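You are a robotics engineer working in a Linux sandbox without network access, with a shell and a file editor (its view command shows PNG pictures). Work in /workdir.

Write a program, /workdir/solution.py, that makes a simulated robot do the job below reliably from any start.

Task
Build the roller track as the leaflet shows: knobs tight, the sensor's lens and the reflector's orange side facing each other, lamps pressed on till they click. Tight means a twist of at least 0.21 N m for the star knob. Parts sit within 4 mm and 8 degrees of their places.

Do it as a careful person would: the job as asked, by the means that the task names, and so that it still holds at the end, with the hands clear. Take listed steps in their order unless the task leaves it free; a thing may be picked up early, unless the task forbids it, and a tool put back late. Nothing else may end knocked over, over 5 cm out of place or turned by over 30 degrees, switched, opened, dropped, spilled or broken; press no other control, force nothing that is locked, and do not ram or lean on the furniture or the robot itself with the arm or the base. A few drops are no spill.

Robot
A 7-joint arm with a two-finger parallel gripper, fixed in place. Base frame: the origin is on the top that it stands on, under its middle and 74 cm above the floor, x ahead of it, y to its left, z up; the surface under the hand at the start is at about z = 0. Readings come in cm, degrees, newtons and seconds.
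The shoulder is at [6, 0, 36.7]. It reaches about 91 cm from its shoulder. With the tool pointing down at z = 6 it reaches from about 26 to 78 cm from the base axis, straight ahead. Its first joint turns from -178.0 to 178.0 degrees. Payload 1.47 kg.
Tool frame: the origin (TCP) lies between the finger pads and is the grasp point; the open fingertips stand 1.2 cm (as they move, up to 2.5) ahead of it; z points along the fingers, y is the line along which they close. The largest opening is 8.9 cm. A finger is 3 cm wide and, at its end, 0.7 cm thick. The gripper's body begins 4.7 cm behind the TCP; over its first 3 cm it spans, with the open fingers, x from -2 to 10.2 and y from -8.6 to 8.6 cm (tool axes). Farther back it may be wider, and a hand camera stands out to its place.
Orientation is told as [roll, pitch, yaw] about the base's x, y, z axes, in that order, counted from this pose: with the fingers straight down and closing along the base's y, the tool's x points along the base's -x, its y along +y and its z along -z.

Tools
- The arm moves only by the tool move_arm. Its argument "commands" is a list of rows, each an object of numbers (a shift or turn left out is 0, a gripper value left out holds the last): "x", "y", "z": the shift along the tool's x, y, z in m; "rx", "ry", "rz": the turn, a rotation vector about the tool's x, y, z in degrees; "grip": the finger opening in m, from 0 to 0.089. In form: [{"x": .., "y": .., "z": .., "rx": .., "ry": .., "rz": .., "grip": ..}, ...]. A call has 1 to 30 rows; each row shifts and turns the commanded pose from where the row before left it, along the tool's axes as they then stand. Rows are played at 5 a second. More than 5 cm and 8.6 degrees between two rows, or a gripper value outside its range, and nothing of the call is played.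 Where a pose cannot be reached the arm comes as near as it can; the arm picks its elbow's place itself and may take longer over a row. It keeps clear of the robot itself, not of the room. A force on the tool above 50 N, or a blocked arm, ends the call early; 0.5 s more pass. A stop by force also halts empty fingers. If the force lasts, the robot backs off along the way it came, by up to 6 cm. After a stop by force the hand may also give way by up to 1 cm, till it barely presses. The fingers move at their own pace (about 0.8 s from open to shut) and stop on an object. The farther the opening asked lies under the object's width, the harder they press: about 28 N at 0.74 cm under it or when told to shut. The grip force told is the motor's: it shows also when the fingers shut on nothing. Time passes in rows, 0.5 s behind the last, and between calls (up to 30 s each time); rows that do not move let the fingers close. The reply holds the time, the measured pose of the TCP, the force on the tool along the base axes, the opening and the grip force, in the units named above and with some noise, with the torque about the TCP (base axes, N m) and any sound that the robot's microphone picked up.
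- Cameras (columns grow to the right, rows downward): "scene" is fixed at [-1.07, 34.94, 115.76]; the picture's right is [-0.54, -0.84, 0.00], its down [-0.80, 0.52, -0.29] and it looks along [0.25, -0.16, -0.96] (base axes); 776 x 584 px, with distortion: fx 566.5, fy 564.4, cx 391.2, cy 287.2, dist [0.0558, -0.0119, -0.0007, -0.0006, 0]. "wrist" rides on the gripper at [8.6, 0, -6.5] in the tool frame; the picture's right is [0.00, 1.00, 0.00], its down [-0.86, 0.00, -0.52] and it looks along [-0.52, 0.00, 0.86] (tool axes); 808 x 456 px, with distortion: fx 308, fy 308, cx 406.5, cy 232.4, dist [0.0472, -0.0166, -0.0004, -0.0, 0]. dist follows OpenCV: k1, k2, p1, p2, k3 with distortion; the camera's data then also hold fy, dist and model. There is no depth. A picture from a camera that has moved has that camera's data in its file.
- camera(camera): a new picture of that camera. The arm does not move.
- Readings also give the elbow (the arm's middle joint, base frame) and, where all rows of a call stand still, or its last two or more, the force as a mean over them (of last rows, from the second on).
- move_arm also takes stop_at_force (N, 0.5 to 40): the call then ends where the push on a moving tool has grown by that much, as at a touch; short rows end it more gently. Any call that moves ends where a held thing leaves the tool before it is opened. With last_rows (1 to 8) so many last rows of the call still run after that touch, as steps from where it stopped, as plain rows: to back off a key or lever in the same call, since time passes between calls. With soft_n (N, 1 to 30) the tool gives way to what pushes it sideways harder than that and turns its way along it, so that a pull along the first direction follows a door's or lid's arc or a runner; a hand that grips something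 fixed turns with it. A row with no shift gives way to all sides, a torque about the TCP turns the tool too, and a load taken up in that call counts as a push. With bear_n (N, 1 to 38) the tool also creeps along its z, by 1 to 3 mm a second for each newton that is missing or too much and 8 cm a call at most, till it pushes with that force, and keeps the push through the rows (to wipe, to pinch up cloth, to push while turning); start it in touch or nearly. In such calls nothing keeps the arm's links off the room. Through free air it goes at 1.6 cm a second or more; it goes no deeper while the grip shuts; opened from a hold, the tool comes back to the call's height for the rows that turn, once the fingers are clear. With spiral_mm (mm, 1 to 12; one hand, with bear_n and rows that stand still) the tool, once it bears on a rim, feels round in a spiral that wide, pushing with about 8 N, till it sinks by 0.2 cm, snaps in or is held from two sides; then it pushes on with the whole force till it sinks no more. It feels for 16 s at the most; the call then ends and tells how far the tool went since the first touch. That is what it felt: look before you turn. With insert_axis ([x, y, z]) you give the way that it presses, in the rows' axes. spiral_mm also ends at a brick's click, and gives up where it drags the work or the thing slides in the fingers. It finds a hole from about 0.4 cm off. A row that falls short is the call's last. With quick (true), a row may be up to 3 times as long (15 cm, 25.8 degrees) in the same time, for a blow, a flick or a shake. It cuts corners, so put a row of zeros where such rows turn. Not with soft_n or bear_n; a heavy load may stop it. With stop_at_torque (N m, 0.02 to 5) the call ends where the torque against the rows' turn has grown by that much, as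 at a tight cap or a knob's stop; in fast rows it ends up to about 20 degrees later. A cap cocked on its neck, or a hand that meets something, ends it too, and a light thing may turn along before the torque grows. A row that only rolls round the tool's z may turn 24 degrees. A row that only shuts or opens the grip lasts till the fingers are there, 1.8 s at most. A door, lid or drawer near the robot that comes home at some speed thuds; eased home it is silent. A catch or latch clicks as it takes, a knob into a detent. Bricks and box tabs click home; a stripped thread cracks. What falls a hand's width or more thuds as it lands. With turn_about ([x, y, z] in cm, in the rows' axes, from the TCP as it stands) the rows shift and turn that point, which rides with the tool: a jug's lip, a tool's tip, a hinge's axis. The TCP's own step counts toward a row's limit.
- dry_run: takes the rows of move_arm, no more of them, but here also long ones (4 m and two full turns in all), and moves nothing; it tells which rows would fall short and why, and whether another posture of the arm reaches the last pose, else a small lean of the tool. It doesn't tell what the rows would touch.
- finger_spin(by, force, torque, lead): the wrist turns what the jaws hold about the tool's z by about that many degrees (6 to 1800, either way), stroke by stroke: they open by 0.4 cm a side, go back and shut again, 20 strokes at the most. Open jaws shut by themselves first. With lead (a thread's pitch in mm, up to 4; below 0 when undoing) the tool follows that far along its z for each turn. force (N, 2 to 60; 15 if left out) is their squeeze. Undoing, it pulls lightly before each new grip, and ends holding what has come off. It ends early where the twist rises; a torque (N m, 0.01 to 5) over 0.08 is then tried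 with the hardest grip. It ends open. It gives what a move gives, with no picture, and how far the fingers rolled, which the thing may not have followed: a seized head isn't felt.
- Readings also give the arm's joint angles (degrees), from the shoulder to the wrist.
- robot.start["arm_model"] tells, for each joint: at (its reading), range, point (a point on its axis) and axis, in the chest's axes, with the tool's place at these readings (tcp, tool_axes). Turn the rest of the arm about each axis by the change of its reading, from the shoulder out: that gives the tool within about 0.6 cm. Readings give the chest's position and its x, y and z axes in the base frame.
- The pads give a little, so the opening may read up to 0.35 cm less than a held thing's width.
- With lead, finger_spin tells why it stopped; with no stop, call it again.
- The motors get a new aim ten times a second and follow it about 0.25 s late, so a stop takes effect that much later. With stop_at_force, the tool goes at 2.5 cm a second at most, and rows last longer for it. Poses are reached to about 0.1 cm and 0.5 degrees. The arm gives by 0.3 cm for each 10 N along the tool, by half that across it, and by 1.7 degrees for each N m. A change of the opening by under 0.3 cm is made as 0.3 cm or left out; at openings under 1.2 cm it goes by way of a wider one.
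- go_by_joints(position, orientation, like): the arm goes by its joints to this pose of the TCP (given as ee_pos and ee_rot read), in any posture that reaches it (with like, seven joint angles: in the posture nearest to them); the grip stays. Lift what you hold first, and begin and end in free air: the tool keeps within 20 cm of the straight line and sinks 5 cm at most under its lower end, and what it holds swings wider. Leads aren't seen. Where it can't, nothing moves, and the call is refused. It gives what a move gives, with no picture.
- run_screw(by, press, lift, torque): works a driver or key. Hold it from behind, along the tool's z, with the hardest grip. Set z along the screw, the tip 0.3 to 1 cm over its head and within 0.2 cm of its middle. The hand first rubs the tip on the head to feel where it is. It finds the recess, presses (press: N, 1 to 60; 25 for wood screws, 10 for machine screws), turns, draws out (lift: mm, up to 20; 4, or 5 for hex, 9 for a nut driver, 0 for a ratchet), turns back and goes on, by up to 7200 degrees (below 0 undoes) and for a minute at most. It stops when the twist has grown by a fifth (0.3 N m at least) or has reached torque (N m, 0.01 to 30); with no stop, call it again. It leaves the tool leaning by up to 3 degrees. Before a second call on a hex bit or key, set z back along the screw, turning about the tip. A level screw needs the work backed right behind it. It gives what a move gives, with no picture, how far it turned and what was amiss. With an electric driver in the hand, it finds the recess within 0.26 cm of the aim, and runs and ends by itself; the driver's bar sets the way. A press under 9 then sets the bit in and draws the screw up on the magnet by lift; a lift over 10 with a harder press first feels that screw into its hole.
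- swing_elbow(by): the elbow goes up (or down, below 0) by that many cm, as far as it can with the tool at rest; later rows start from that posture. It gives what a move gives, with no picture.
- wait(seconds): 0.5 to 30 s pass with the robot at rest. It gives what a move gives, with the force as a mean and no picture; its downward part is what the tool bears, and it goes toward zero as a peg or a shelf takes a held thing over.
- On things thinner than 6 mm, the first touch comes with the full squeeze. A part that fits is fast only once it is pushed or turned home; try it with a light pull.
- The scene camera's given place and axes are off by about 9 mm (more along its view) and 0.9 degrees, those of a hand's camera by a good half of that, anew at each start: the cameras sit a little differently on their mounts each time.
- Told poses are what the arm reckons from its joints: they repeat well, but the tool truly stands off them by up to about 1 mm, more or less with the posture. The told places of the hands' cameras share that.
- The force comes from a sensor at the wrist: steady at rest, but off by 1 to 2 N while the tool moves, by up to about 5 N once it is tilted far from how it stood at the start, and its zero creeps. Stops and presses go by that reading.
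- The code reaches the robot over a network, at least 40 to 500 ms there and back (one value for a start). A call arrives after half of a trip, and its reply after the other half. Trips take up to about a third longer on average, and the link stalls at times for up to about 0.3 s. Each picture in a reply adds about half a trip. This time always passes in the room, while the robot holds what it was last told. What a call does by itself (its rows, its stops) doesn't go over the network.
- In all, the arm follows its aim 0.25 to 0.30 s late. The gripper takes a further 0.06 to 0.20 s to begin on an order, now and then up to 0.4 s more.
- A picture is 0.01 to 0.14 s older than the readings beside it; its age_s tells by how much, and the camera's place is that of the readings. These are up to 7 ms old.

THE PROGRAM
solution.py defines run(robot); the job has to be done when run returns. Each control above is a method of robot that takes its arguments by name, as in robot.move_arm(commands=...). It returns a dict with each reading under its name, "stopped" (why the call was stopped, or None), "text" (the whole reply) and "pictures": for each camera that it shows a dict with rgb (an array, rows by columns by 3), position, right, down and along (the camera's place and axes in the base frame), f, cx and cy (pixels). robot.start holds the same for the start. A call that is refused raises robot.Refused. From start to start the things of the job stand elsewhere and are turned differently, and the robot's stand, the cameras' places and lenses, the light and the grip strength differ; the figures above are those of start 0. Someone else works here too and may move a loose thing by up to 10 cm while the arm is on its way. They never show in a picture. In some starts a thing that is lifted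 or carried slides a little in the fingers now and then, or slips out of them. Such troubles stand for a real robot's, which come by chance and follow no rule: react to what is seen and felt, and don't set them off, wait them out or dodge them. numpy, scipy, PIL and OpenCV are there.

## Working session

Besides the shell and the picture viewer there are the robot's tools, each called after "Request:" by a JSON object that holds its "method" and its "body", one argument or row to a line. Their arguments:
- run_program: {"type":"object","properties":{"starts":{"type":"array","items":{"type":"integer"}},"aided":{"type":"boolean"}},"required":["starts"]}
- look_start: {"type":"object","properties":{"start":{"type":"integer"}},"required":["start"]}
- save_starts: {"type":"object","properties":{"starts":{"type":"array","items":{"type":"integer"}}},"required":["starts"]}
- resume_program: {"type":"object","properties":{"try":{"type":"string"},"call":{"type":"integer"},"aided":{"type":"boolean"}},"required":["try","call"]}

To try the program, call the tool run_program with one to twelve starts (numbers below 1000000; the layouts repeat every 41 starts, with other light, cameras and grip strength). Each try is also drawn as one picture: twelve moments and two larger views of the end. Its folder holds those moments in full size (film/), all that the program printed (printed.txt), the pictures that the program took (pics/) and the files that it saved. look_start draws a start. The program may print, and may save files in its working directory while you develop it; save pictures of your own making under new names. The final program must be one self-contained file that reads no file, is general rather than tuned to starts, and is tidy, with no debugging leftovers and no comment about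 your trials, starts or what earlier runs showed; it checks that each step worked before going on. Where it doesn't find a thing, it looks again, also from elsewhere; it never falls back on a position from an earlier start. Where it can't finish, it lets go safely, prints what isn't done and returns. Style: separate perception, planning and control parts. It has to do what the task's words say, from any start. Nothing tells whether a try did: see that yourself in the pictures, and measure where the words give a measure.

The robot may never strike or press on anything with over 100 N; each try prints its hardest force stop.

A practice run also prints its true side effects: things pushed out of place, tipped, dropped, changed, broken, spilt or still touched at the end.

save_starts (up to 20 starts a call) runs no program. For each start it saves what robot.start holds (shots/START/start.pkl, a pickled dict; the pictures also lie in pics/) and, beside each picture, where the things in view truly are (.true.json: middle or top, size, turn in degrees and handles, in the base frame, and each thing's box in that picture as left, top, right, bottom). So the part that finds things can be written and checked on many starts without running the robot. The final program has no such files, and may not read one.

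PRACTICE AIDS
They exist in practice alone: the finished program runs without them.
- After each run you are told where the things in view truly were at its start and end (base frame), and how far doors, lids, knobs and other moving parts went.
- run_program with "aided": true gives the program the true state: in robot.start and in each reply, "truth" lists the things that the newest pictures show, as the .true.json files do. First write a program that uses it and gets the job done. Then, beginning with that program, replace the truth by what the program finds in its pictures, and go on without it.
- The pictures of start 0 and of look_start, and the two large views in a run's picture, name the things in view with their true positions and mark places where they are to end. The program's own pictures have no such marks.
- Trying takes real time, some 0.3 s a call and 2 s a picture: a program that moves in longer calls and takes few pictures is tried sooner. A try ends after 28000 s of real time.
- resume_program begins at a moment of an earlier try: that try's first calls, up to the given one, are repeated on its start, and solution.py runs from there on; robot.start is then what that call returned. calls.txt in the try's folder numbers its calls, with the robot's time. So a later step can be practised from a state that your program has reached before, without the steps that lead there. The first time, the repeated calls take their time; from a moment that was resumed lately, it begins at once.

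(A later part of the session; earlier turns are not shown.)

```bash
cd /workdir && cat src/i_grips.py
```

```text
# ======================================================================================
# Planning: grips, and the stations where parts are taken and left
# ======================================================================================

Grip = collections.namedtuple('Grip', 'tool point width cost')
Station = collections.namedtuple('Station', 'cost place tool opening empty loaded empty_joints loaded_joints')
Move = collections.namedtuple('Move', 'part grip pick drop step')
Shove = collections.namedtuple('Shove', 'part grip pick place')

HOVER = 9.0
LEAST_GAP, AMPLE_GAP = 0.05, 0.45
SLIGHT_TILTS, ALL_TILTS = (0, -12, 12, -25, 25, -40, 40), range(-180, 180, 10)
# Where on the pads the pinched point may lie (the tool's x and z), and the cost of that.
PAD_SPOTS = [(0, 1.0, 0), (0, 1.75, 0.3), (-0.8, 1.75, 0.7), (0.8, 1.75, 0.7), (-1.2, 2.15, 3), (1.2, 2.15, 3)]
PALM_CORNERS = np.array([(x, y, z) for y in (-1, 1) for x, y, z in
                         ((10.9, 1.4 * y, -6.3), (10.9, 1.4 * y, -10), (2.8, 5.2 * y, -4.7), (-2, 5.2 * y, -4.7))])


def pinches(kind):
    """Where a part can be pinched: point, closing line, way of the fingers, width and cost."""
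    if kind in (STEEL_ROLLER, BRAKE_ROLLER):
        return [((0, 0, at), X, Y, 2.5, 0) for at in (0, -2, 2, -4, 4, -5.5, 5.5, -6.5, 6.5)]
    if kind is END_STOP:
        return [((0, at, 2.2), X, -Z, 0.4, 0) for at in (0, -2.5, 2.5)]
    if kind is RAIL:
        return [((2.1, at, height), X, -Z, 0.3, cost) for at in (0, -3, 3, -5.5, 5.5, -8, 8, -11, 11)
                for height, cost in ((1.4, 0), (1.8, 1.5))]
    if kind is KNOB:
        return [((0, 0, 3.25), X, -Z, 3.0, 0), ((0, 0, 1.1), X, -Z, 1.62, 1.5), ((0, 0, 1.93), Z, X, 3.87, 4)]
    if kind in (SENSOR, REFLECTOR):
        return [(((kind.middle @ line) * line + 6.5 * Z), line, -Z, kind.size @ line, cost)
                for line, cost in ((Y, 0), (X, 0.5))] + [((0, 0, 3.2), line, -Z, 0.96, 3) for line in (X, Y)]
    return [((0, 0, 2.2), X, -Z, 3.7, 0)]


@functools.lru_cache(maxsize=None)
def grips(kind):
    """All ways to hold a kind of part. A rail is best held off its middle, where the camera sees a hole."""
    found = []
    for (point, line, way, width, cost), side, tilt, (x, z, spot_cost) in itertools.product(
            pinches(kind), (1, -1), SLIGHT_TILTS if kind.bar else ALL_TILTS, PAD_SPOTS):
        if kind.round and not kind.bar and (tilt if line is Z else side < 0):
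            continue
        axes = np.c_[np.cross(side * line, way), side * line, way] @ spin(1, tilt)
        tool = pose(point - axes @ (x, 0, z), axes)
        hand = np.r_[finger_skin(round(width + 0.15, 1), 0.5), PALM_SKIN]
        if kind.shape.distance(apply(tool, hand), 0.5).min() > 0:
            lever = (kind.middle - point) @ axes[:, 0] + (5.5 if kind is RAIL else 0)
            found.append(Grip(tool, np.array(point, float), width, cost + spot_cost + (lever / 2.8) ** 2 * bool(kind.bar)))
    return found


@functools.lru_cache(maxsize=None)
def hand_corners(width):
    """A few points of the hand, opened to go about a width, for a first quick test of the room."""
    opening = round(max(width + 0.75, 1.4), 1)
    return np.r_[finger_shapes(opening)[:6].skin(1.7)[0], PALM_CORNERS]


def track_before(kind):
    """What will have been fitted by the time that the last part of a kind is due."""
    last = max(i for i, step in enumerate(STEPS) if step.kind is kind)
    return union([step.kind.shape.at(step.place) for step in STEPS[:last]])


def suits(grip, step):
    """Whether a grip can do a step's fixing: turning and pressing need the tool on the part's axis."""
    if step.fixing == 'laid':
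        return True
    return np.hypot(*grip.tool[:2, 3]) < 0.05 and (step.fixing == 'clicked' or grip.tool[2, 3] > 4.8)


def like_poses(kind):
    """The turns that leave a part looking the same."""
    step = (4 if kind.bar else 10) if kind.round else 180 if kind is END_STOP else 360
    spins = [turned(2, turn) for turn in range(0, 360, step)]
    return np.array(spins + [turn @ turned(0, 180) for turn in spins if kind.round and kind.bar])


def ways_out(kind, place, room):
    """Ways to lift a part clear, as lists of motions: straight up, else first a little up and aside."""
    points = apply(place, kind.points)
    slack = min(room.gaps(points).min(), 0) - 0.12
    up = [pose(height * Z) for height in np.arange(0.3, HOVER, 0.5)]
    if room.swept(up, points).min() > slack:
        return [[np.eye(4), pose(HOVER * Z)]]
    hub, extent, chance = pose(apply(place, kind.middle)), kind.size.max(), np.random.default_rng(0)
    sidesteps = np.c_[chance.normal(0, 1, (4000, 2)) * chance.choice((1.5, 4, 0.4 * extent), (4000, 1)),
                      chance.choice((0, 0, 8, 30), 4000) * chance.normal(0, 1, 4000), chance.choice((0.4, 1, 1.7, 2.4), 4000)]
    sidesteps = sidesteps[np.argsort(length(sidesteps * (1, 1, extent / 110, 1)))]
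    found = []
    for batch in np.split(sidesteps, 40):
        ends = np.array([hub @ flat_pose(*sidestep) @ inverse(hub) for sidestep in batch])
        for height in (0, 2, 4, 1, 3, 5, 7):
            ends = ends[room.swept(pose(height * Z) @ ends, points, 0.5) > 0.3] if len(ends) else ends
        for end in ends:
            way = [np.eye(4), pose(end[2, 3] * Z), end, shifted(end, HOVER * Z)]
            poses = [step @ inverse(hub) for step in along([motion @ hub for motion in way], 0.4)]
            if all(apart(end @ hub, other[2] @ hub)[0] > 1.5 for other in found) and room.swept(poses, points, 0.5).min() > slack:
                found.append(way)
        if len(found) >= 5:
            break
    return found[:5]


def prods(part, way):
    """Ways to hold the shut fingers just behind a part that is to be pushed in a direction."""
    solid, found = part.solid(), []
    foot, top = solid.bounds[0][:, 2].min(), solid.bounds[1][:, 2].max()
    backs = np.arange(0, part.kind.size.max() / 2 + 5, 0.15)
    for raised, yaw, tilt, roll in itertools.product((0, 1), range(0, 360, 45), (0, -20, 20, -40, 40), (0, -20, 20)):
        axes = pointing(heading(way) + yaw, tilt, roll)
        tips = finger_shapes(0.0)[:4].skin(1.0)[0] @ axes.T
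        origin = (part.middle() - (hand_tip(0) - 0.4) * axes[:, 2]) * (1, 1, 0)
        origin[2] = (min(top - 0.6, foot + 2.4) if raised else foot + 0.4) - tips[:, 2].min()
        close = np.nonzero(solid.distance(origin - backs[:, None, None] * way + tips, 0.7).min(1) < 0.55)[0]
        if len(close):
            tool = inverse(part.pose) @ pose(origin - (backs[close[-1]] + 0.15) * way, axes)
            found.append(Grip(tool, None, 0.0, 2 * raised + (0.5, 2, 0, 2)[yaw // 45 % 4] + (tilt / 22) ** 2 + (roll / 20) ** 2))
    return sorted(found, key=lambda grip: grip.cost)


def can_be_righted(kind, place, room):
    """Whether the hand can easily lean over the top end of a part that lies on its side."""
    tool = pose(apply(place, kind.middle) + 1.5 * Z, pointing(heading(-place[:3, 2]), 45))
    return room.swept([tool], PALM_SKIN, 3.0)[0] > 2.5 and posture(tool)[1] < 5


class Site:
    """One end of a move: the poses that the part may have there, and the room about them."""

    def __init__(self, kind, places, costs, obstacles, failures, ways=None, lean=62):
        alike = like_poses(kind)
        self.kind, self.room, self.failures, self.lean = kind, Room(obstacles), failures, lean
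        self.places = (np.array(places)[:, None] @ alike).reshape(-1, 4, 4)
        self.costs = np.repeat(costs, len(alike))
        self.ways = [[np.eye(4), pose(HOVER * Z)]] if ways is None else ways

    def prospects(self, grip):
        """A lower bound on the cost of each pose with a grip; endless where the hand would meet the bench."""
        tools = self.places @ grip.tool
        lean, roll = np.degrees([np.arccos(np.clip(-tools[:, 2, 2], -1, 1)), np.arcsin(np.clip(tools[:, 2, 1], -1, 1))])
        tips = [(x, y * (grip.width / 2 + 0.65), hand_tip(grip.width)) for x in (-1.55, 1.55) for y in (-1, 1)]
        above = [(tools[:, 2, :3] @ np.transpose(points)).min(1) + tools[:, 2, 3] for points in (tips, PALM_CORNERS)]
        costs = self.costs + (lean / 22) ** 2 + (roll / 20) ** 2 + 0.5 * (1 - (tools[:, :2, 0] * unit(tools[:, :2, 3])).sum(1))
        return np.where((lean < self.lean) & (above[0] > 0.1) & (above[1] > 0.8), costs + self.shunned(tools), np.inf)

    def shunned(self, tools):
        """The added cost of poses like those at which something has failed."""
        return sum(4 * ((length(tools[..., :3, 3] - failure[:3, 3]) < 1.5)
                        & ((tools[..., :3, :3] * failure[:3, :3]).sum((-1, -2)) > 2.9)) for failure in self.failures)

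    def best_station(self, grip, bound=np.inf, near=None):
        prospects, best = self.prospects(grip), None
        order = np.argsort(prospects)[:70]
        order = order[prospects[order] + 1.0 < bound]
        if len(order):
            order = order[self.room.swept(self.places[order] @ grip.tool, hand_corners(grip.width), 0.5) > LEAST_GAP]
        for i in order:
            if not prospects[i] + 1.0 < bound:
                break
            station = self.station(self.places[i], grip, prospects[i], bound, near)
            if station:
                best, bound = station, station.cost
        return best

    def any_station(self):
        """Some place and way to take the part here, or None."""
        options = sorted(grips(self.kind), key=lambda grip: grip.cost + self.prospects(grip).min()) if self.ways else []
        return next(filter(None, map(self.best_station, options)), None)

    def station(self, place, grip, cost, bound=np.inf, near=None):
        tool = place @ grip.tool
        if self.room.hand_gap([tool], grip.width) < LEAST_GAP:
            return None
        options = [(joints, effort / 3) for joints, effort in easy_postures(tool, near) if cost + effort / 3 < bound]
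        if not options:
            return None
        gap, opening, empty = self.empty_way(place, tool, grip.width)
        ways = ([motion @ tool for motion in way] for way in self.ways if gap > LEAST_GAP)
        loaded = next((way for way in ways if self.room.hand_gap(along(way), grip.width) > LEAST_GAP), None)
        cost += (max(AMPLE_GAP - gap, 0) / 0.17) ** 2
        for joints, effort in options:
            if loaded and cost + effort < bound:
                passed = [slide(joints, way[1:]) for way in (empty, loaded)]
                if all(postures_ is not None and self.room.limb_gaps(postures_).min() > 1 for postures_ in passed):
                    return Station(cost + effort, place, tool, opening, empty, loaded, passed[0][-1], passed[1][-1])
        return None

    def empty_way(self, place, tool, width):
        """The roomiest way for the open hand away from a part: its least gap, the opening and the poses."""
        room, back = Room(self.room.obstacles + self.kind.shape.at(place)), -tool[:3, 2]
        ways = [[back * HOVER]] if back[2] > 0.999 else [[back * HOVER], [Z * HOVER], [back * 3.5, back * 3.5 + Z * 7]]
        best = (-np.inf, None, None)
        for opening in sorted({max(width + spare, 1.4) for spare in (1.8, 1.2, 0.75)}, reverse=True) if width else [0.0]:
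            there = min(room.hand_gap([tool], opening), AMPLE_GAP)
            for way in ways:
                if there > max(best[0], LEAST_GAP) + 0.02:
                    path = [tool] + [shifted(tool, by) for by in way]
                    if room.hand_gap(path[-1:], opening) < 0.95:
                        path.append(shifted(path[-1], 5 * Z))
                    gap = min(room.hand_gap(along(path), opening), AMPLE_GAP)
                    best = (gap, opening, path) if gap > best[0] else best
        return best


class Planner:
    """Chooses the next move toward a step: the fitting itself, a regrip on the bench, or making room."""

    def __init__(self, scene):
        self.scene = scene
        self.failures = []

    def source(self, part, *without, extra=None):
        obstacles = self.scene.obstacles(part, *without)
        obstacles = obstacles if extra is None else obstacles + extra
        return Site(part.kind, [part.pose], [0.0], obstacles, self.failures, ways_out(part.kind, part.pose, Room(obstacles)))

    def destination(self, part, step, *without):
        return Site(step.kind, [self.scene.frame @ step.place], [0.0], self.scene.obstacles(part, *without), self.failures,
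                    lean=step.lean)

    def parking(self, part, rests):
        """A site on the bare bench, in easy reach and well away from other things."""
        kind, frame = part.kind, self.scene.frame
        obstacles, plot = self.scene.obstacles(part), Plot(frame, *BENCH)
        cells = plot.cells[::2, ::2]
        taken = (obstacles + TRACK.at(frame)).distance(apply(frame, cells[:, :, None] + np.outer((0.5, 7.0), Z)), 0.8) < 0.7
        free = np.minimum(ndimage.distance_transform_edt(~taken.any(2)), 2 * (BENCH - np.abs(cells[..., :2])).min(2) - 3)
        turns = np.array([turned(2, yaw) @ rest for rest in rests
                          for yaw in range(0, 360, 360 if kind.round and abs(rest[2, 2]) > 0.9 else 30)])
        places = np.repeat(turns[None], cells[::3, ::3, 0].size, 0)
        places[..., :3, 3] += cells[::3, ::3].reshape(-1, 1, 3)
        places = places.reshape(-1, 4, 4)
        points = places[:, None, :3, 3] + kind.points[::len(kind.points) // 24] @ np.swapaxes(places[:, :3, :3], 1, 2)
        free = ndimage.map_coordinates(free, np.moveaxis(points[..., :2] + BENCH, -1, 0), order=1).min(1)
        places = frame @ places
        costs = ((length(places[:, :2, 3]) - 48) / 11) ** 2 + length(places[:, :3, 3] - part.middle()) / 25
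        costs = np.where(free > 2.5, costs + (np.maximum(9 - free, 0) / 2.5) ** 2, np.inf)
        best = np.argsort(costs)[:600]
        if not kind.bar and abs(rests[0][2, 2]) < 0.1:
            best = itertools.compress(best, (can_be_righted(kind, place, Room(obstacles)) for place in places[best]))
        best = list(itertools.islice(best, 10 if len(turns) == 1 else 70))
        return Site(kind, places[best], costs[best] - costs[best].min(initial=99), obstacles, self.failures)

    def transfer(self, part, source, target, step=None):
        """The cheapest move of a part between two sites, or None."""
        options = [(grip, source.prospects(grip).min()) for grip in grips(part.kind) if step is None or suits(grip, step)]
        options = [(grip, here, target.prospects(grip).min()) for grip, here in options if here < np.inf and source.ways]
        best, bound = None, np.inf
        for grip, here, there in sorted(options, key=lambda option: option[0].cost + option[1] + option[2]):
            if not grip.cost + here + there + 2.0 < bound:
                break
            pick = source.best_station(grip, bound - grip.cost - there)
            drop = pick and target.best_station(grip, bound - grip.cost - pick.cost)
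            if drop:
                best, bound = Move(part, grip, pick, drop, step), grip.cost + pick.cost + drop.cost
        if best and abs(best.pick.loaded_joints[4] - best.drop.loaded_joints[4]) > 100:
            alike = source.best_station(best.grip, best.pick.cost + 3, best.drop.loaded_joints)
            best = best._replace(pick=alike or best.pick)
        return best

    def put_aside(self, part, source=None):
        """A move of a part to the bare bench: upright if it can be, else on its side, else as it is."""
        source, rests = source or self.source(part), part.kind.rests
        choices = [rests[:1]] if part.kind.bar else [rests[:1], rests[1:-1], rests[-1:]]
        return next(filter(None, (self.transfer(part, source, self.parking(part, choice)) for choice in choices)), None)

    def next_move(self, step):
        scene, goal = self.scene, apply(self.scene.frame, step.place[:3, 3])
        parts = sorted(scene.loose(step.kind), key=lambda part: length(part.middle() - goal) - 10 * part.score
                       - 100 * (not step.kind.bar and part.pose[2, 2] > 0.9))
        sources = {}
        for part in parts:
            sources[part] = self.source(part)
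            move = self.transfer(part, sources[part], self.destination(part, step), step)
            if move:
                return move
        moves = itertools.chain((self.put_aside(part, sources[part]) for part in parts),
                                (self.make_room(part) for part in parts))
        return next(filter(None, moves), None)

    def make_room(self, part):
        """A move toward a part that cannot be picked: a neighbour is taken away, or the part is pushed."""
        points = apply(part.pose, part.kind.points)
        gaps = {other: other.solid().distance(points, 12.0).min() for other in self.scene.loose()
                if other is not part and other.kind is not END_STOP}
        near = sorted((other for other in gaps if gaps[other] < 11), key=gaps.get)
        hemmed = near and self.source(part, *near).any_station()
        decisive = (other for other in near if hemmed and self.source(part, other).any_station())
        moves = itertools.chain(map(self.put_aside, decisive), map(self.shove, [part]), map(self.put_aside, near))
        return next(filter(None, moves), None)

    def shove(self, part):
        """A push with the shut fingers to where a part can be picked, else to where it has most room; or None."""
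        kind, obstacles = part.kind, self.scene.obstacles(part)
        room, points = Room(obstacles), apply(part.pose, kind.points)
        slack = min(room.gaps(points).min(), 0) - 0.45
        lengthwise = heading(part.pose[:3, kind.size.argmax()])
        options = []
        for turn in (0, -8, 8, 90, 172, 180, 188, 270) if kind.bar else range(0, 360, 30):
            way = spin(2, lengthwise + turn) @ X
            gaps = room.swept([pose(far * way) for far in np.arange(0.5, 10.1, 0.5)], points)
            free = 0.5 * np.append(gaps > slack, False).argmin()
            grips_ = prods(part, way) if free >= 1.5 else []
            for far in {min(far, free) for far in (3, 6, 10)}:
                back = pose((far - 0.2) * way)
                motion = [np.eye(4), pose((far + 0.6) * way), back, shifted(back, HOVER * Z)]
                site = Site(kind, [part.pose], [0.0], obstacles, self.failures, [motion])
                stations = ((grip, site.station(part.pose, grip, grip.cost + site.shunned(part.pose @ grip.tool)))
                            for grip in grips_)
                found = min(itertools.islice((pair for pair in stations if pair[1]), 4), key=lambda pair: pair[1].cost,
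                            default=None)
                if found:
                    place = shifted(part.pose, far * way)
                    spare = obstacles.distance(apply(place, kind.points[::5]) + 4 * Z, 6.0).mean()
                    options.append((found[1].cost / 4 + far / 10 - spare, Shove(part, *found, place)))
        moves = [move for _, move in sorted(options, key=lambda option: option[0])]
        return next((move for move in moves[:10] if self.source(Part(kind, move.place, 0), part).any_station()),
                    moves[0] if moves else None)

    def in_the_way(self, part):
        """Whether the growing track would cover a loose part or shut it in."""
        track, points = track_before(part.kind).at(self.scene.frame), apply(part.pose, part.kind.points)
        local = np.abs(apply(inverse(self.scene.frame), points)[:, :2])
        if (local < (9.0, 20.5)).all(1).mean() > 0.2 or TRACK.at(self.scene.frame).distance(points).min() < 0.3:
            return True
        return (local < (19.0, 26.0)).all(1).any() and not self.source(part, *self.scene.loose(), extra=track).any_station()

    def clearing_move(self):
        """A move that frees the frame of a loose part, if one is needed and can be made."""
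        for part in self.scene.loose():
            if not part.clear:
                move = self.in_the_way(part) and (self.put_aside(part) or self.make_room(part))
                if move:
                    return move
                part.clear = True
        return None

    def regrip(self, part, step):
        """A move that takes a part where it sits in the track, to fix it there."""
        site = Site(part.kind, [part.pose], [0.0], self.scene.obstacles(part), self.failures, [[np.eye(4)] * 2], step.lean)
        return self.transfer(part, site, site, step)

    def set_down(self, part, grip):
        """A move that puts a held part on the bare bench, or None."""
        stations = (self.parking(part, [rest]).best_station(grip) for rest in part.kind.rests)
        drop = next(filter(None, stations), None)
        return drop and Move(part, grip, None, drop, None)
```

```bash
cd /workdir && cat src/g_kinematics.py src/c_shapes.py
```

```text
# ======================================================================================
# Planning: the arm's postures
# ======================================================================================

SHOULDER = np.array([6.0, 0.0, 36.7])
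UPPER_ARM, FOREARM, HAND = np.array([[5.25, 0, 29.3], [-7.75, 0, 34.25], [-7.6, 0, 24.68]])
JOINT_RANGE = np.array([[-175, 175], [-116, 118], [-175, 175], [-3, 175], [-175, 175], [-95, 178], [-175, 175]])
FLANGE = np.diag([-1.0, -1.0, 1.0])
DOWN = np.diag([-1.0, 1.0, -1.0])
HAND_BALLS = np.array([[0, 0, 0, 3], [0, -3.5, -7, 3.5], [0, 3.5, -7, 3.5], [0, 0, -13, 5], [0, 0, -19, 4],
                       [0, 0, -25, 4], [9, 0, -8.3, 2.6]])


def limbs(joints):
    """Elbow, wrist, TCP, and the axes of the forearm and of the tool, for joint angles."""
    q = np.moveaxis(joints, -1, 0)
    upper = spin(2, q[0]) @ spin(1, q[1]) @ spin(2, q[2])
    fore = upper @ spin(1, q[3])
    hand = fore @ spin(2, q[4]) @ spin(1, q[5])
    elbow = SHOULDER + upper @ UPPER_ARM
    wrist = elbow + fore @ FOREARM
    return elbow, wrist, wrist + hand @ HAND, fore, hand @ spin(2, q[6]) @ FLANGE


def tool_at(joints):
    _, _, tcp, _, axes = limbs(joints)
    return pose(tcp, axes)


def postures(tool):
    """All joint angles that reach a pose, in steps of the last joint."""
    last = np.arange(-174.0, 175.0, 2.0)
    hand = tool[:3, :3] @ FLANGE @ spin(2, -last)
    span = tool[:3, 3] - hand @ HAND - SHOULDER
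    line = unit(span)
    upper_length, fore_length = length(UPPER_ARM), length(FOREARM)
    cosine = ((span ** 2).sum(1) - upper_length ** 2 - fore_length ** 2) / (2 * upper_length * fore_length)
    bend = np.degrees(np.arccos(np.clip(cosine, -1, 1)) + np.arctan2(*UPPER_ARM[::2]) - np.arctan2(*FOREARM[::2]))
    flat = UPPER_ARM + spin(1, bend) @ FOREARM
    lean = np.degrees(np.arctan2(flat[:, 0], flat[:, 2]))
    along = (line * hand[:, :, 1]).sum(1)
    across = hand[:, :, 1] - along[:, None] * line
    share = -along / (np.tan(np.radians(bend - lean)) * length(across) + 1e-9)
    valid = (np.abs(cosine) < 0.985) & (np.abs(share) <= 1)
    last, hand, line, bend, lean, across, share = (a[valid] for a in (last, hand, line, bend, lean, unit(across), share))
    found = []
    for side in (1, -1):
        out = share[:, None] * across + side * np.sqrt(1 - share ** 2)[:, None] * np.cross(line, across)
        upper = np.stack([out, np.cross(line, out), line], 2) @ spin(1, -lean)
        wrist = np.swapaxes(upper @ spin(1, bend), 1, 2) @ hand
        for flip in (1, -1):
            angles = np.degrees([np.arctan2(flip * upper[:, 1, 2], flip * upper[:, 0, 2]),
                                 flip * np.arccos(np.clip(upper[:, 2, 2], -1, 1)),
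                                 np.arctan2(flip * upper[:, 2, 1], -flip * upper[:, 2, 0]),
                                 np.arctan2(-wrist[:, 0, 1], wrist[:, 1, 1]),
                                 np.arctan2(-wrist[:, 2, 0], wrist[:, 2, 2])])
            found.append(np.c_[angles[:3].T, bend, angles[3:].T, last])
    found = np.concatenate(found)
    return found[joint_room(found).min(1) > 3]


def to_segment(points, a, b):
    along = np.clip(((points - a) * (b - a)).sum(-1) / ((b - a) ** 2).sum(-1), 0, 1)
    return length(points - a - along[..., None] * (b - a))


def carried(joints, points):
    """Where points given in the tool's axes are, in each posture."""
    _, _, tcp, _, axes = limbs(joints)
    return tcp[..., None, :] + points @ np.swapaxes(axes, -1, -2)


def trunk_gap(joints, points=HAND_BALLS[:, :3], radii=HAND_BALLS[:, 3]):
    """How far balls that ride on the tool stay from the arm's column, shoulder and upper arm."""
    ends = (SHOULDER * (1, 1, 0), SHOULDER + 7.5 * spin(2, joints[..., 0])[..., None, :, 1], limbs(joints)[0][..., None, :])
    centres = carried(joints, points)
    return np.min([(to_segment(centres, SHOULDER, end) - radii).min(-1) for end in ends], 0) - 5.4


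def joint_room(joints):
    return np.minimum(joints - JOINT_RANGE[:, 0], JOINT_RANGE[:, 1] - joints)


def possible(joints):
    elbow, wrist = limbs(joints)[:2]
    from_mast = to_segment(np.array(MAST), elbow[..., :2], wrist[..., :2])
    return (joint_room(joints).min(-1) > 2.5) & (trunk_gap(joints) > 1.8) & (from_mast > 14.5)


def offsets(a, b):
    """The small steps from TCPs and axes a to those of b; a radian counts as 20 cm."""
    turn = b[1] @ np.swapaxes(a[1], -1, -2)
    return np.concatenate([b[0] - a[0], 10 * (turn[..., (2, 0, 1), (1, 2, 0)] - turn[..., (1, 2, 0), (2, 0, 1)])], -1)


def slopes_at(joints):
    """How the tool moves for a degree of each joint."""
    here, beside = (limbs(joints[..., None, :] + step)[2::2] for step in (0.0, 0.1 * np.eye(7)))
    return np.swapaxes(offsets(here, beside), -1, -2) * 10


def nimbleness(joints):
    """How freely postures let the tool move in every way: about 0.3 as a rule, 0 where the arm is singular."""
    return np.degrees(np.linalg.svd(slopes_at(joints), compute_uv=False)[..., -1]) / 20


def strain(joints):
    """How awkward postures are: elbow aside or behind, limbs twisted, joints near their limits, hand near the trunk."""
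    elbow, wrist = limbs(joints)[:2]
    line = unit(wrist - SHOULDER)
    aside = unit(np.cross(Z, line))
    swing = np.degrees(np.arctan2(((elbow - SHOULDER) * aside).sum(-1),
                                  ((elbow - SHOULDER) * np.cross(line, aside)).sum(-1)))
    return ((swing / 25) ** 2 + (np.clip(25 - joint_room(joints), 0, None) ** 2).sum(-1) / 200
            + (joints[..., 2] / 90) ** 2 + (joints[..., 4] / 110) ** 2 + np.clip(-elbow[..., 0] / 8, 0, None) ** 2
            + np.clip(2.5 - trunk_gap(joints) / 2.5, 0, None) ** 2 + np.clip(np.abs(joints[..., 2]) / 6 - 18, 0, None) ** 2)


def posture(tool, near=None):
    """The easiest posture for a pose (close to near, if given) and its strain; None if there is none."""
    options = postures(tool)
    options = options[possible(options)]
    if not len(options):
        return None, np.inf
    effort = strain(options)
    best = np.argmin(effort + (0 if near is None else ((options - near) ** 2).sum(1) / 60 ** 2))
    return options[best], effort[best]


def easy_postures(tool, near=None):
    """A few unlike postures for a pose with their strains, the easiest first; a wrist twisted unlike near's counts."""
    options = postures(tool)
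    options = options[possible(options)]
    efforts, found = strain(options) + (0 if near is None else ((options[:, 4] - near[4]) / 43) ** 2), []
    while len(options) and len(found) < 3:
        found.append((options[efforts.argmin()], efforts.min()))
        unlike = np.abs(options - found[-1][0]).max(1) > 35
        options, efforts = options[unlike], efforts[unlike]
    return found


def slide(joints, path):
    """The postures that the arm passes when rows lead it along poses; None if it would fall short."""
    passed = [joints]
    for before, after in zip([tool_at(joints)] + path, path):
        for tool in between(before, after, 1.5, 5.0):
            for _ in range(4):
                slopes, miss = slopes_at(joints), offsets(limbs(joints)[2::2], (tool[:3, 3], tool[:3, :3]))
                joints = joints + slopes.T @ np.linalg.solve(slopes @ slopes.T + 1e-4 * np.eye(6), miss)
                if length(miss) < 0.2:
                    break
            else:
                return None
            passed.append(joints)
    passed = np.array(passed)
    return passed if possible(passed[1:]).all() else None


def pointing(yaw, tilt=0.0, roll=0.0):
    """Tool axes with the camera on the side of yaw; tilt swings the fingers toward that side."""
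    return spin(2, yaw + 180) @ spin(1, tilt) @ spin(0, roll) @ DOWN


# ======================================================================================
# The shapes of the kit, its holders and the hand
# ======================================================================================

BLUE, CYAN, YELLOW, ORANGE, RED, GREEN, WOOD, PAPER, BLACK, WHITE, METAL, PLAIN, BRIGHT, SHINY = range(14)

# The frame's x points to the lamp's side, its y from the end stop to the first roller.
FRAME_TOP = 6.2
ROLLER_SLOTS = 17.85 - 4.6 * np.arange(8)
STOP_SLOT = -18.52
STUDS = [(x, y) for x in (10.0, -10.0) for y in (15.2, -11.8)]
STUD_TOP = 7.3
SOCKET_X, SOCKET_Y = 12.55, -3.95
POST, POST_SEAT = (13.7, 6.0), 11.2
RAIL_PLATE = 0.3
RACK_SLOTS = 4.18 * np.arange(8) - 16.0
RACK_STOP, RACK_FLOOR, RACK_AXLE = 16.7, 0.8, 2.4
BOARD_TOP = 1.2
PEGS = [(-12.0 + 7.5 * i, 3.0) for i in range(4)]
HOLDERS = [(-11.5, -3.0), (-4.5, -3.0)]
LAMP_HEIGHT = 3.5
KNOB_TORQUE, KNOB_LEAD = 0.3, 1.25
LAMP_PUSHES = (28, 36)
WIDE = 8.9


def socket_shape(x, y, zs, paint):
    walls = []
    for side in (-1, 1):
        walls.append(box((x + side * 0.58, x + side * 1.25), around(y, 1.25), zs, paint))
        walls.append(box(around(x, 0.58), (y + side * 0.58, y + side * 1.25), zs, paint))
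    return union(walls)


def frame_shape():
    pieces = []
    cuts = [-20.45, *around(STOP_SLOT, 0.28)]
    cuts += [edge for slot in ROLLER_SLOTS[::-1] for edge in around(slot, 0.6)] + [20.45]
    whole = around(0, 20.45)
    for side in (-1, 1):
        strip = (7.8 * side, 9.0 * side)
        pieces += [box(strip, cuts[i:i + 2], (5.0, FRAME_TOP), BLUE) for i in range(0, len(cuts), 2)]
        pieces += [box(strip, (cuts[2], 20.45), (3.7, 5.0), BLUE), box(strip, cuts[:2], (3.0, 5.0), BLUE),
                   box(strip, (cuts[2], -17.0), (3.0, 3.7), BLUE), box(strip, (-20.45, -17.0), (2.5, 3.0), BLUE),
                   box((9.0 * side, 11.3 * side), whole, (4.2, FRAME_TOP), BLUE),
                   box((9.0 * side, 9.8 * side), whole, (0.3, 4.2), BLUE),
                   box((9.0 * side, 12.0 * side), whole, (0.0, 0.3), BLUE),
                   socket_shape(SOCKET_X * side, SOCKET_Y, (3.7, FRAME_TOP), BLUE)]
    pieces += [box((-9.0, 9.0), around(y, 0.97), (0.0, 2.15), METAL) for y in (-15.0, 0.0, 15.0)]
    pieces += [rod(0.3, (FRAME_TOP, STUD_TOP), METAL, stud) for stud in STUDS]
    pieces += [box((11.3, 15.6), around(POST[1], 2.0), (5.2, FRAME_TOP), BLUE),
               rod(0.75, (FRAME_TOP, 10.2), BLACK, POST), rod(1.86, (10.2, POST_SEAT), BLACK, POST),
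               rod(0.9, (POST_SEAT, POST_SEAT + 0.65), BLACK, POST)]
    return union(pieces)


def rack_shape():
    cuts = [-18.0] + [edge for slot in RACK_SLOTS for edge in around(slot, 0.55)] + [RACK_STOP - 0.4]
    pieces = [box((-18.0, 18.1), (-9.45, 9.45), (0, RACK_FLOOR), WOOD)]
    for side in (-1, 1):
        wall = (7.65 * side, 9.45 * side)
        pieces += [box(cuts[i:i + 2], wall, (2.1, 3.0), WOOD) for i in range(0, len(cuts), 2)]
        pieces += [box((cuts[0], cuts[-1]), wall, (RACK_FLOOR, 2.1), WOOD),
                   box((15.3, cuts[-1]), (4.9 * side, 7.65 * side), (RACK_FLOOR, 3.0), WOOD),
                   box((17.1, 18.1), (4.9 * side, 9.45 * side), (RACK_FLOOR, 3.0), WOOD)]
    return union(pieces)


def board_shape():
    pieces = [box((-15.0, 15.0), (-5.5, 5.5), (0, BOARD_TOP), WOOD)]
    pieces += [rod(0.27, (BOARD_TOP, 2.1), WOOD, peg) for peg in PEGS]
    pieces += [socket_shape(x, y, (BOARD_TOP, 2.8), WOOD) for x, y in HOLDERS]
    return union(pieces)


def roller_shape(paint):
    return union([rod(1.25, (-7.15, 7.15), paint), rod(0.3, (-8.8, 8.8), METAL),
                  rod(1.22, (7.15, 7.3), BLACK), rod(1.22, (-7.3, -7.15), BLACK)])


def stop_shape():
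    stripes = (-3.5, -2.45, -1.05, 1.05, 2.45, 3.5)
    return union([box((-0.2, 0.2), (-8.8, 8.8), stripes[i:i + 2], WHITE if i % 2 else RED) for i in range(5)])


def rail_shape():
    """The origin lies on the underside, midway between the holes; the wall is on the +x side."""
    holes = [rod(0.5, (-0.01, RAIL_PLATE + 0.01), PLAIN, (0, y)) for y in (-13.5, 13.5)]
    return union([box((-1.25, 1.95), (-18.7, 18.7), (0, RAIL_PLATE), YELLOW),
                  box((1.95, 2.25), (-18.7, 18.7), (0, 2.37), YELLOW), *holes])


def hand_tip(opening):
    """How far the fingertips stand ahead of the TCP."""
    return np.sqrt(5.5 ** 2 - (opening / 2 - 0.9) ** 2) - 3.0


def finger_shapes(opening, grow=0.0):
    """Each finger is a stair of blocks: half width, reach out from the pad's face, and distance behind the tip."""
    tip = hand_tip(opening)
    stair = ((1.55, 0, 0.65, 0, 4.0), (0.95, 0.65, 1.2, 0.8, 4.0), (1.4, 0.2, 1.65, 3.3, 7.0), (1.1, 1.65, 2.3, 4.3, 8.5),
             (1.1, 2.3, 3.0, 4.95, 8.5), (1.1, 3.0, 4.8, 5.6, 8.5))
    return union([box(around(0, half + grow), (side * (opening / 2 + near - grow), side * (opening / 2 + far + grow)),
                      (tip - end, tip - start + grow), BLACK) for half, near, far, start, end in stair for side in (-1, 1)])


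PALM = union([box((-2.0, 2.8), (-5.2, 5.2), (-7.7, -4.7), BLACK), box((-3.75, 3.75), (-5.2, 5.2), (-16.0, -7.7), WHITE),
              box((-5.8, -3.3), (-2.5, 2.5), (-12.0, -8.0), BLACK), box((7.2, 10.9), (-1.4, 1.4), (-10.0, -6.3), BLACK),
              box((3.75, 9.0), (-1.4, 1.4), (-16.0, -9.0), BLACK), box((-1.5, 1.5), (-6.5, -3.8), (-18.0, -15.0), BLACK),
              rod(4.0, (-25.0, -16.0), WHITE)])
FRAME, RACK, BOARD = frame_shape(), rack_shape(), board_shape()
MAST = (-11.0, 17.0)
PEDESTAL = union([box((-15.0, 13.9), (-13.1, 21.3), (6.7, 10.1), BLACK), rod(13.0, (0.0, 6.7), BLACK),
                  rod(4.0, (10.1, 120.0), BLACK, MAST)])
LEAFLET = (box((0.0, 0.3), (-21.0, 21.0), (0.0, 30.2), PAPER).at(pose((0, 0, 0.3), spin(1, 30)))
           + box((0.5, 17.0), (-21.0, 21.0), (0.0, 0.4), BLACK))
BENCH = np.array([42.0, 60.0])
WALL = box((41.5, 60.0), (-150.0, 150.0), (0.0, 200.0), PLAIN)


class Kind:
    """A kind of part: its shape, the ways it can rest, and the paints by which it is spotted.

    A round part turns into itself about its own z; a long one has a bar (half width, half length,
    heights of its middle) by which it is spotted, and lies along y in its rests. A mark is the paint
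    that tells its front.
    """

    def __init__(self, name, count, shape, cues, rests, round_=False, bar=None, mark=None):
        self.name, self.count, self.shape, self.cues = name, count, shape, cues
        self.round, self.bar, self.mark = round_, bar, mark
        low, high = shape.bounds
        self.middle, self.size = (low.min(0) + high.max(0)) / 2, high.max(0) - low.min(0)
        self.points, self.normals, self.paints = shape.skin(0.9 if bar else 0.55)
        core = np.r_[self.points, self.points - 0.6 * self.normals, self.points - 1.2 * self.normals]
        depths = -shape.distance(core)
        self.core, self.depths = core[depths > -0.02], depths[depths > -0.02]
        self.rests = [self.resting(rotation) for rotation in rests]

    def resting(self, rotation):
        """The pose with these axes whose middle lies over the origin and whose foot is on the ground."""
        middle = rotation @ self.middle
        return pose((-middle[0], -middle[1], -self.foot(pose(rotation=rotation))), rotation)

    def foot(self, place):
        return self.shape.at(place).bounds[0][:, 2].min()


def head_on_stem(*head):
    return union([box(around(0, 0.48), around(0, 0.48), (0, 4.85), METAL), *head])


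def lamp_shape(paint, top):
    return union([rod(1.86, (0, 0.8), BLACK), rod(1.84, (0.8, LAMP_HEIGHT), paint), top])


UPRIGHT, LYING, UPSIDE_DOWN = np.eye(3), spin(0, 90), spin(0, 180)
ON_A_SIDE = [LYING @ spin(2, turn) for turn in (0, 90, 180, 270)]

STEEL_ROLLER = Kind('steel roller', 6, roller_shape(METAL), [SHINY], [LYING], True, (1.25, 7.3, (1.25, 2.4, 4.5, 7.0)))
BRAKE_ROLLER = Kind('brake roller', 2, roller_shape(ORANGE), [ORANGE], [LYING], True, (1.25, 7.2, (1.25, 2.4, 4.5, 7.0)))
END_STOP = Kind('end stop', 1, stop_shape(), [RED], [UPRIGHT, spin(1, 90)], bar=(0.6, 8.8, (0.4, 4.3, 7.0)))
RAIL = Kind('guide rail', 2, rail_shape(), [YELLOW], [UPRIGHT, spin(1, 90), spin(1, 212)], bar=(1.7, 18.7, (0.8, 4.0, 7.5)))
KNOB = Kind('star knob', 4, rod(0.81, (0, 2.58), BLACK) + rod(1.48, (2.58, 3.87), BLACK), [BLACK],
            [UPRIGHT, LYING, UPSIDE_DOWN], True)
SENSOR = Kind('sensor', 1, head_on_stem(box(around(0, 1.06), around(0, 0.98), (4.85, 8.0), CYAN),
                                        rod(0.6, (1.06, 1.2), RED).at(pose((0, 0, 6.4), spin(1, 90)))),
              [CYAN], [UPRIGHT, *ON_A_SIDE, UPSIDE_DOWN], mark=RED)
REFLECTOR = Kind('reflector', 1, head_on_stem(box(around(0, 0.57), around(0, 1.58), (4.85, 8.0), WHITE),
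                                              box((0.57, 0.61), around(0, 1.4), (5.02, 7.82), ORANGE)),
                 [BRIGHT, ORANGE], [UPRIGHT, *ON_A_SIDE, UPSIDE_DOWN], mark=ORANGE)
GREEN_LAMP = Kind('green lamp', 1, lamp_shape(GREEN, rod(0.9, (LAMP_HEIGHT, LAMP_HEIGHT + 0.6), BLACK)), [GREEN],
                  [UPRIGHT, LYING, UPSIDE_DOWN], True)
RED_LAMP = Kind('red lamp', 1, lamp_shape(RED, rod(1.86, (LAMP_HEIGHT, LAMP_HEIGHT + 0.15), BLACK)), [RED],
                [UPRIGHT, LYING, UPSIDE_DOWN], True)
KINDS = [RAIL, BRAKE_ROLLER, END_STOP, STEEL_ROLLER, GREEN_LAMP, SENSOR, RED_LAMP, REFLECTOR, KNOB]


class Step:
    """A step of the leaflet: where a part goes in the frame's axes, and how it is fixed there.

    The part first meets the frame entry cm above its place; the hand may lean by so many degrees.
    """

    def __init__(self, name, kind, position, rotation, entry, lean, fixing='laid'):
        self.name, self.kind, self.place = name, kind, pose(position, rotation)
        self.entry, self.lean, self.fixing = entry, lean, fixing


def leaflet_steps():
    steps = [Step(f'roller {i + 1}', STEEL_ROLLER if i < 6 else BRAKE_ROLLER, (0, y, 5.3), spin(1, 90), 1.2, 42)
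             for i, y in enumerate(ROLLER_SLOTS)]
    steps.append(Step('end stop', END_STOP, (0, STOP_SLOT, 6.5), spin(2, 90), 3.2, 42))
    steps += [Step(f'{side} guide rail', RAIL, (x, 1.7, FRAME_TOP), spin(2, turn), 1.1, 42)
              for side, x, turn in (('far', 10, 180), ('near', -10, 0))]
    steps += [Step(f'star knob {i + 1}', KNOB, (x, y, FRAME_TOP + RAIL_PLATE), UPRIGHT, 0.8, 1, 'screwed')
              for i, (x, y) in enumerate(STUDS)]
    return steps + [Step('reflector', REFLECTOR, (SOCKET_X, SOCKET_Y, 4.2), spin(2, 180), 2.0, 42),
                    Step('sensor', SENSOR, (-SOCKET_X, SOCKET_Y, 4.2), UPRIGHT, 2.0, 42),
                    Step('green lamp', GREEN_LAMP, (*POST, POST_SEAT), UPRIGHT, 0.65, 1, 'clicked'),
                    Step('red lamp', RED_LAMP, (*POST, POST_SEAT + LAMP_HEIGHT + 0.1), UPRIGHT, 0.6, 1, 'clicked')]


STEPS = leaflet_steps()
TRACK = union([step.kind.shape.at(step.place) for step in STEPS])
```

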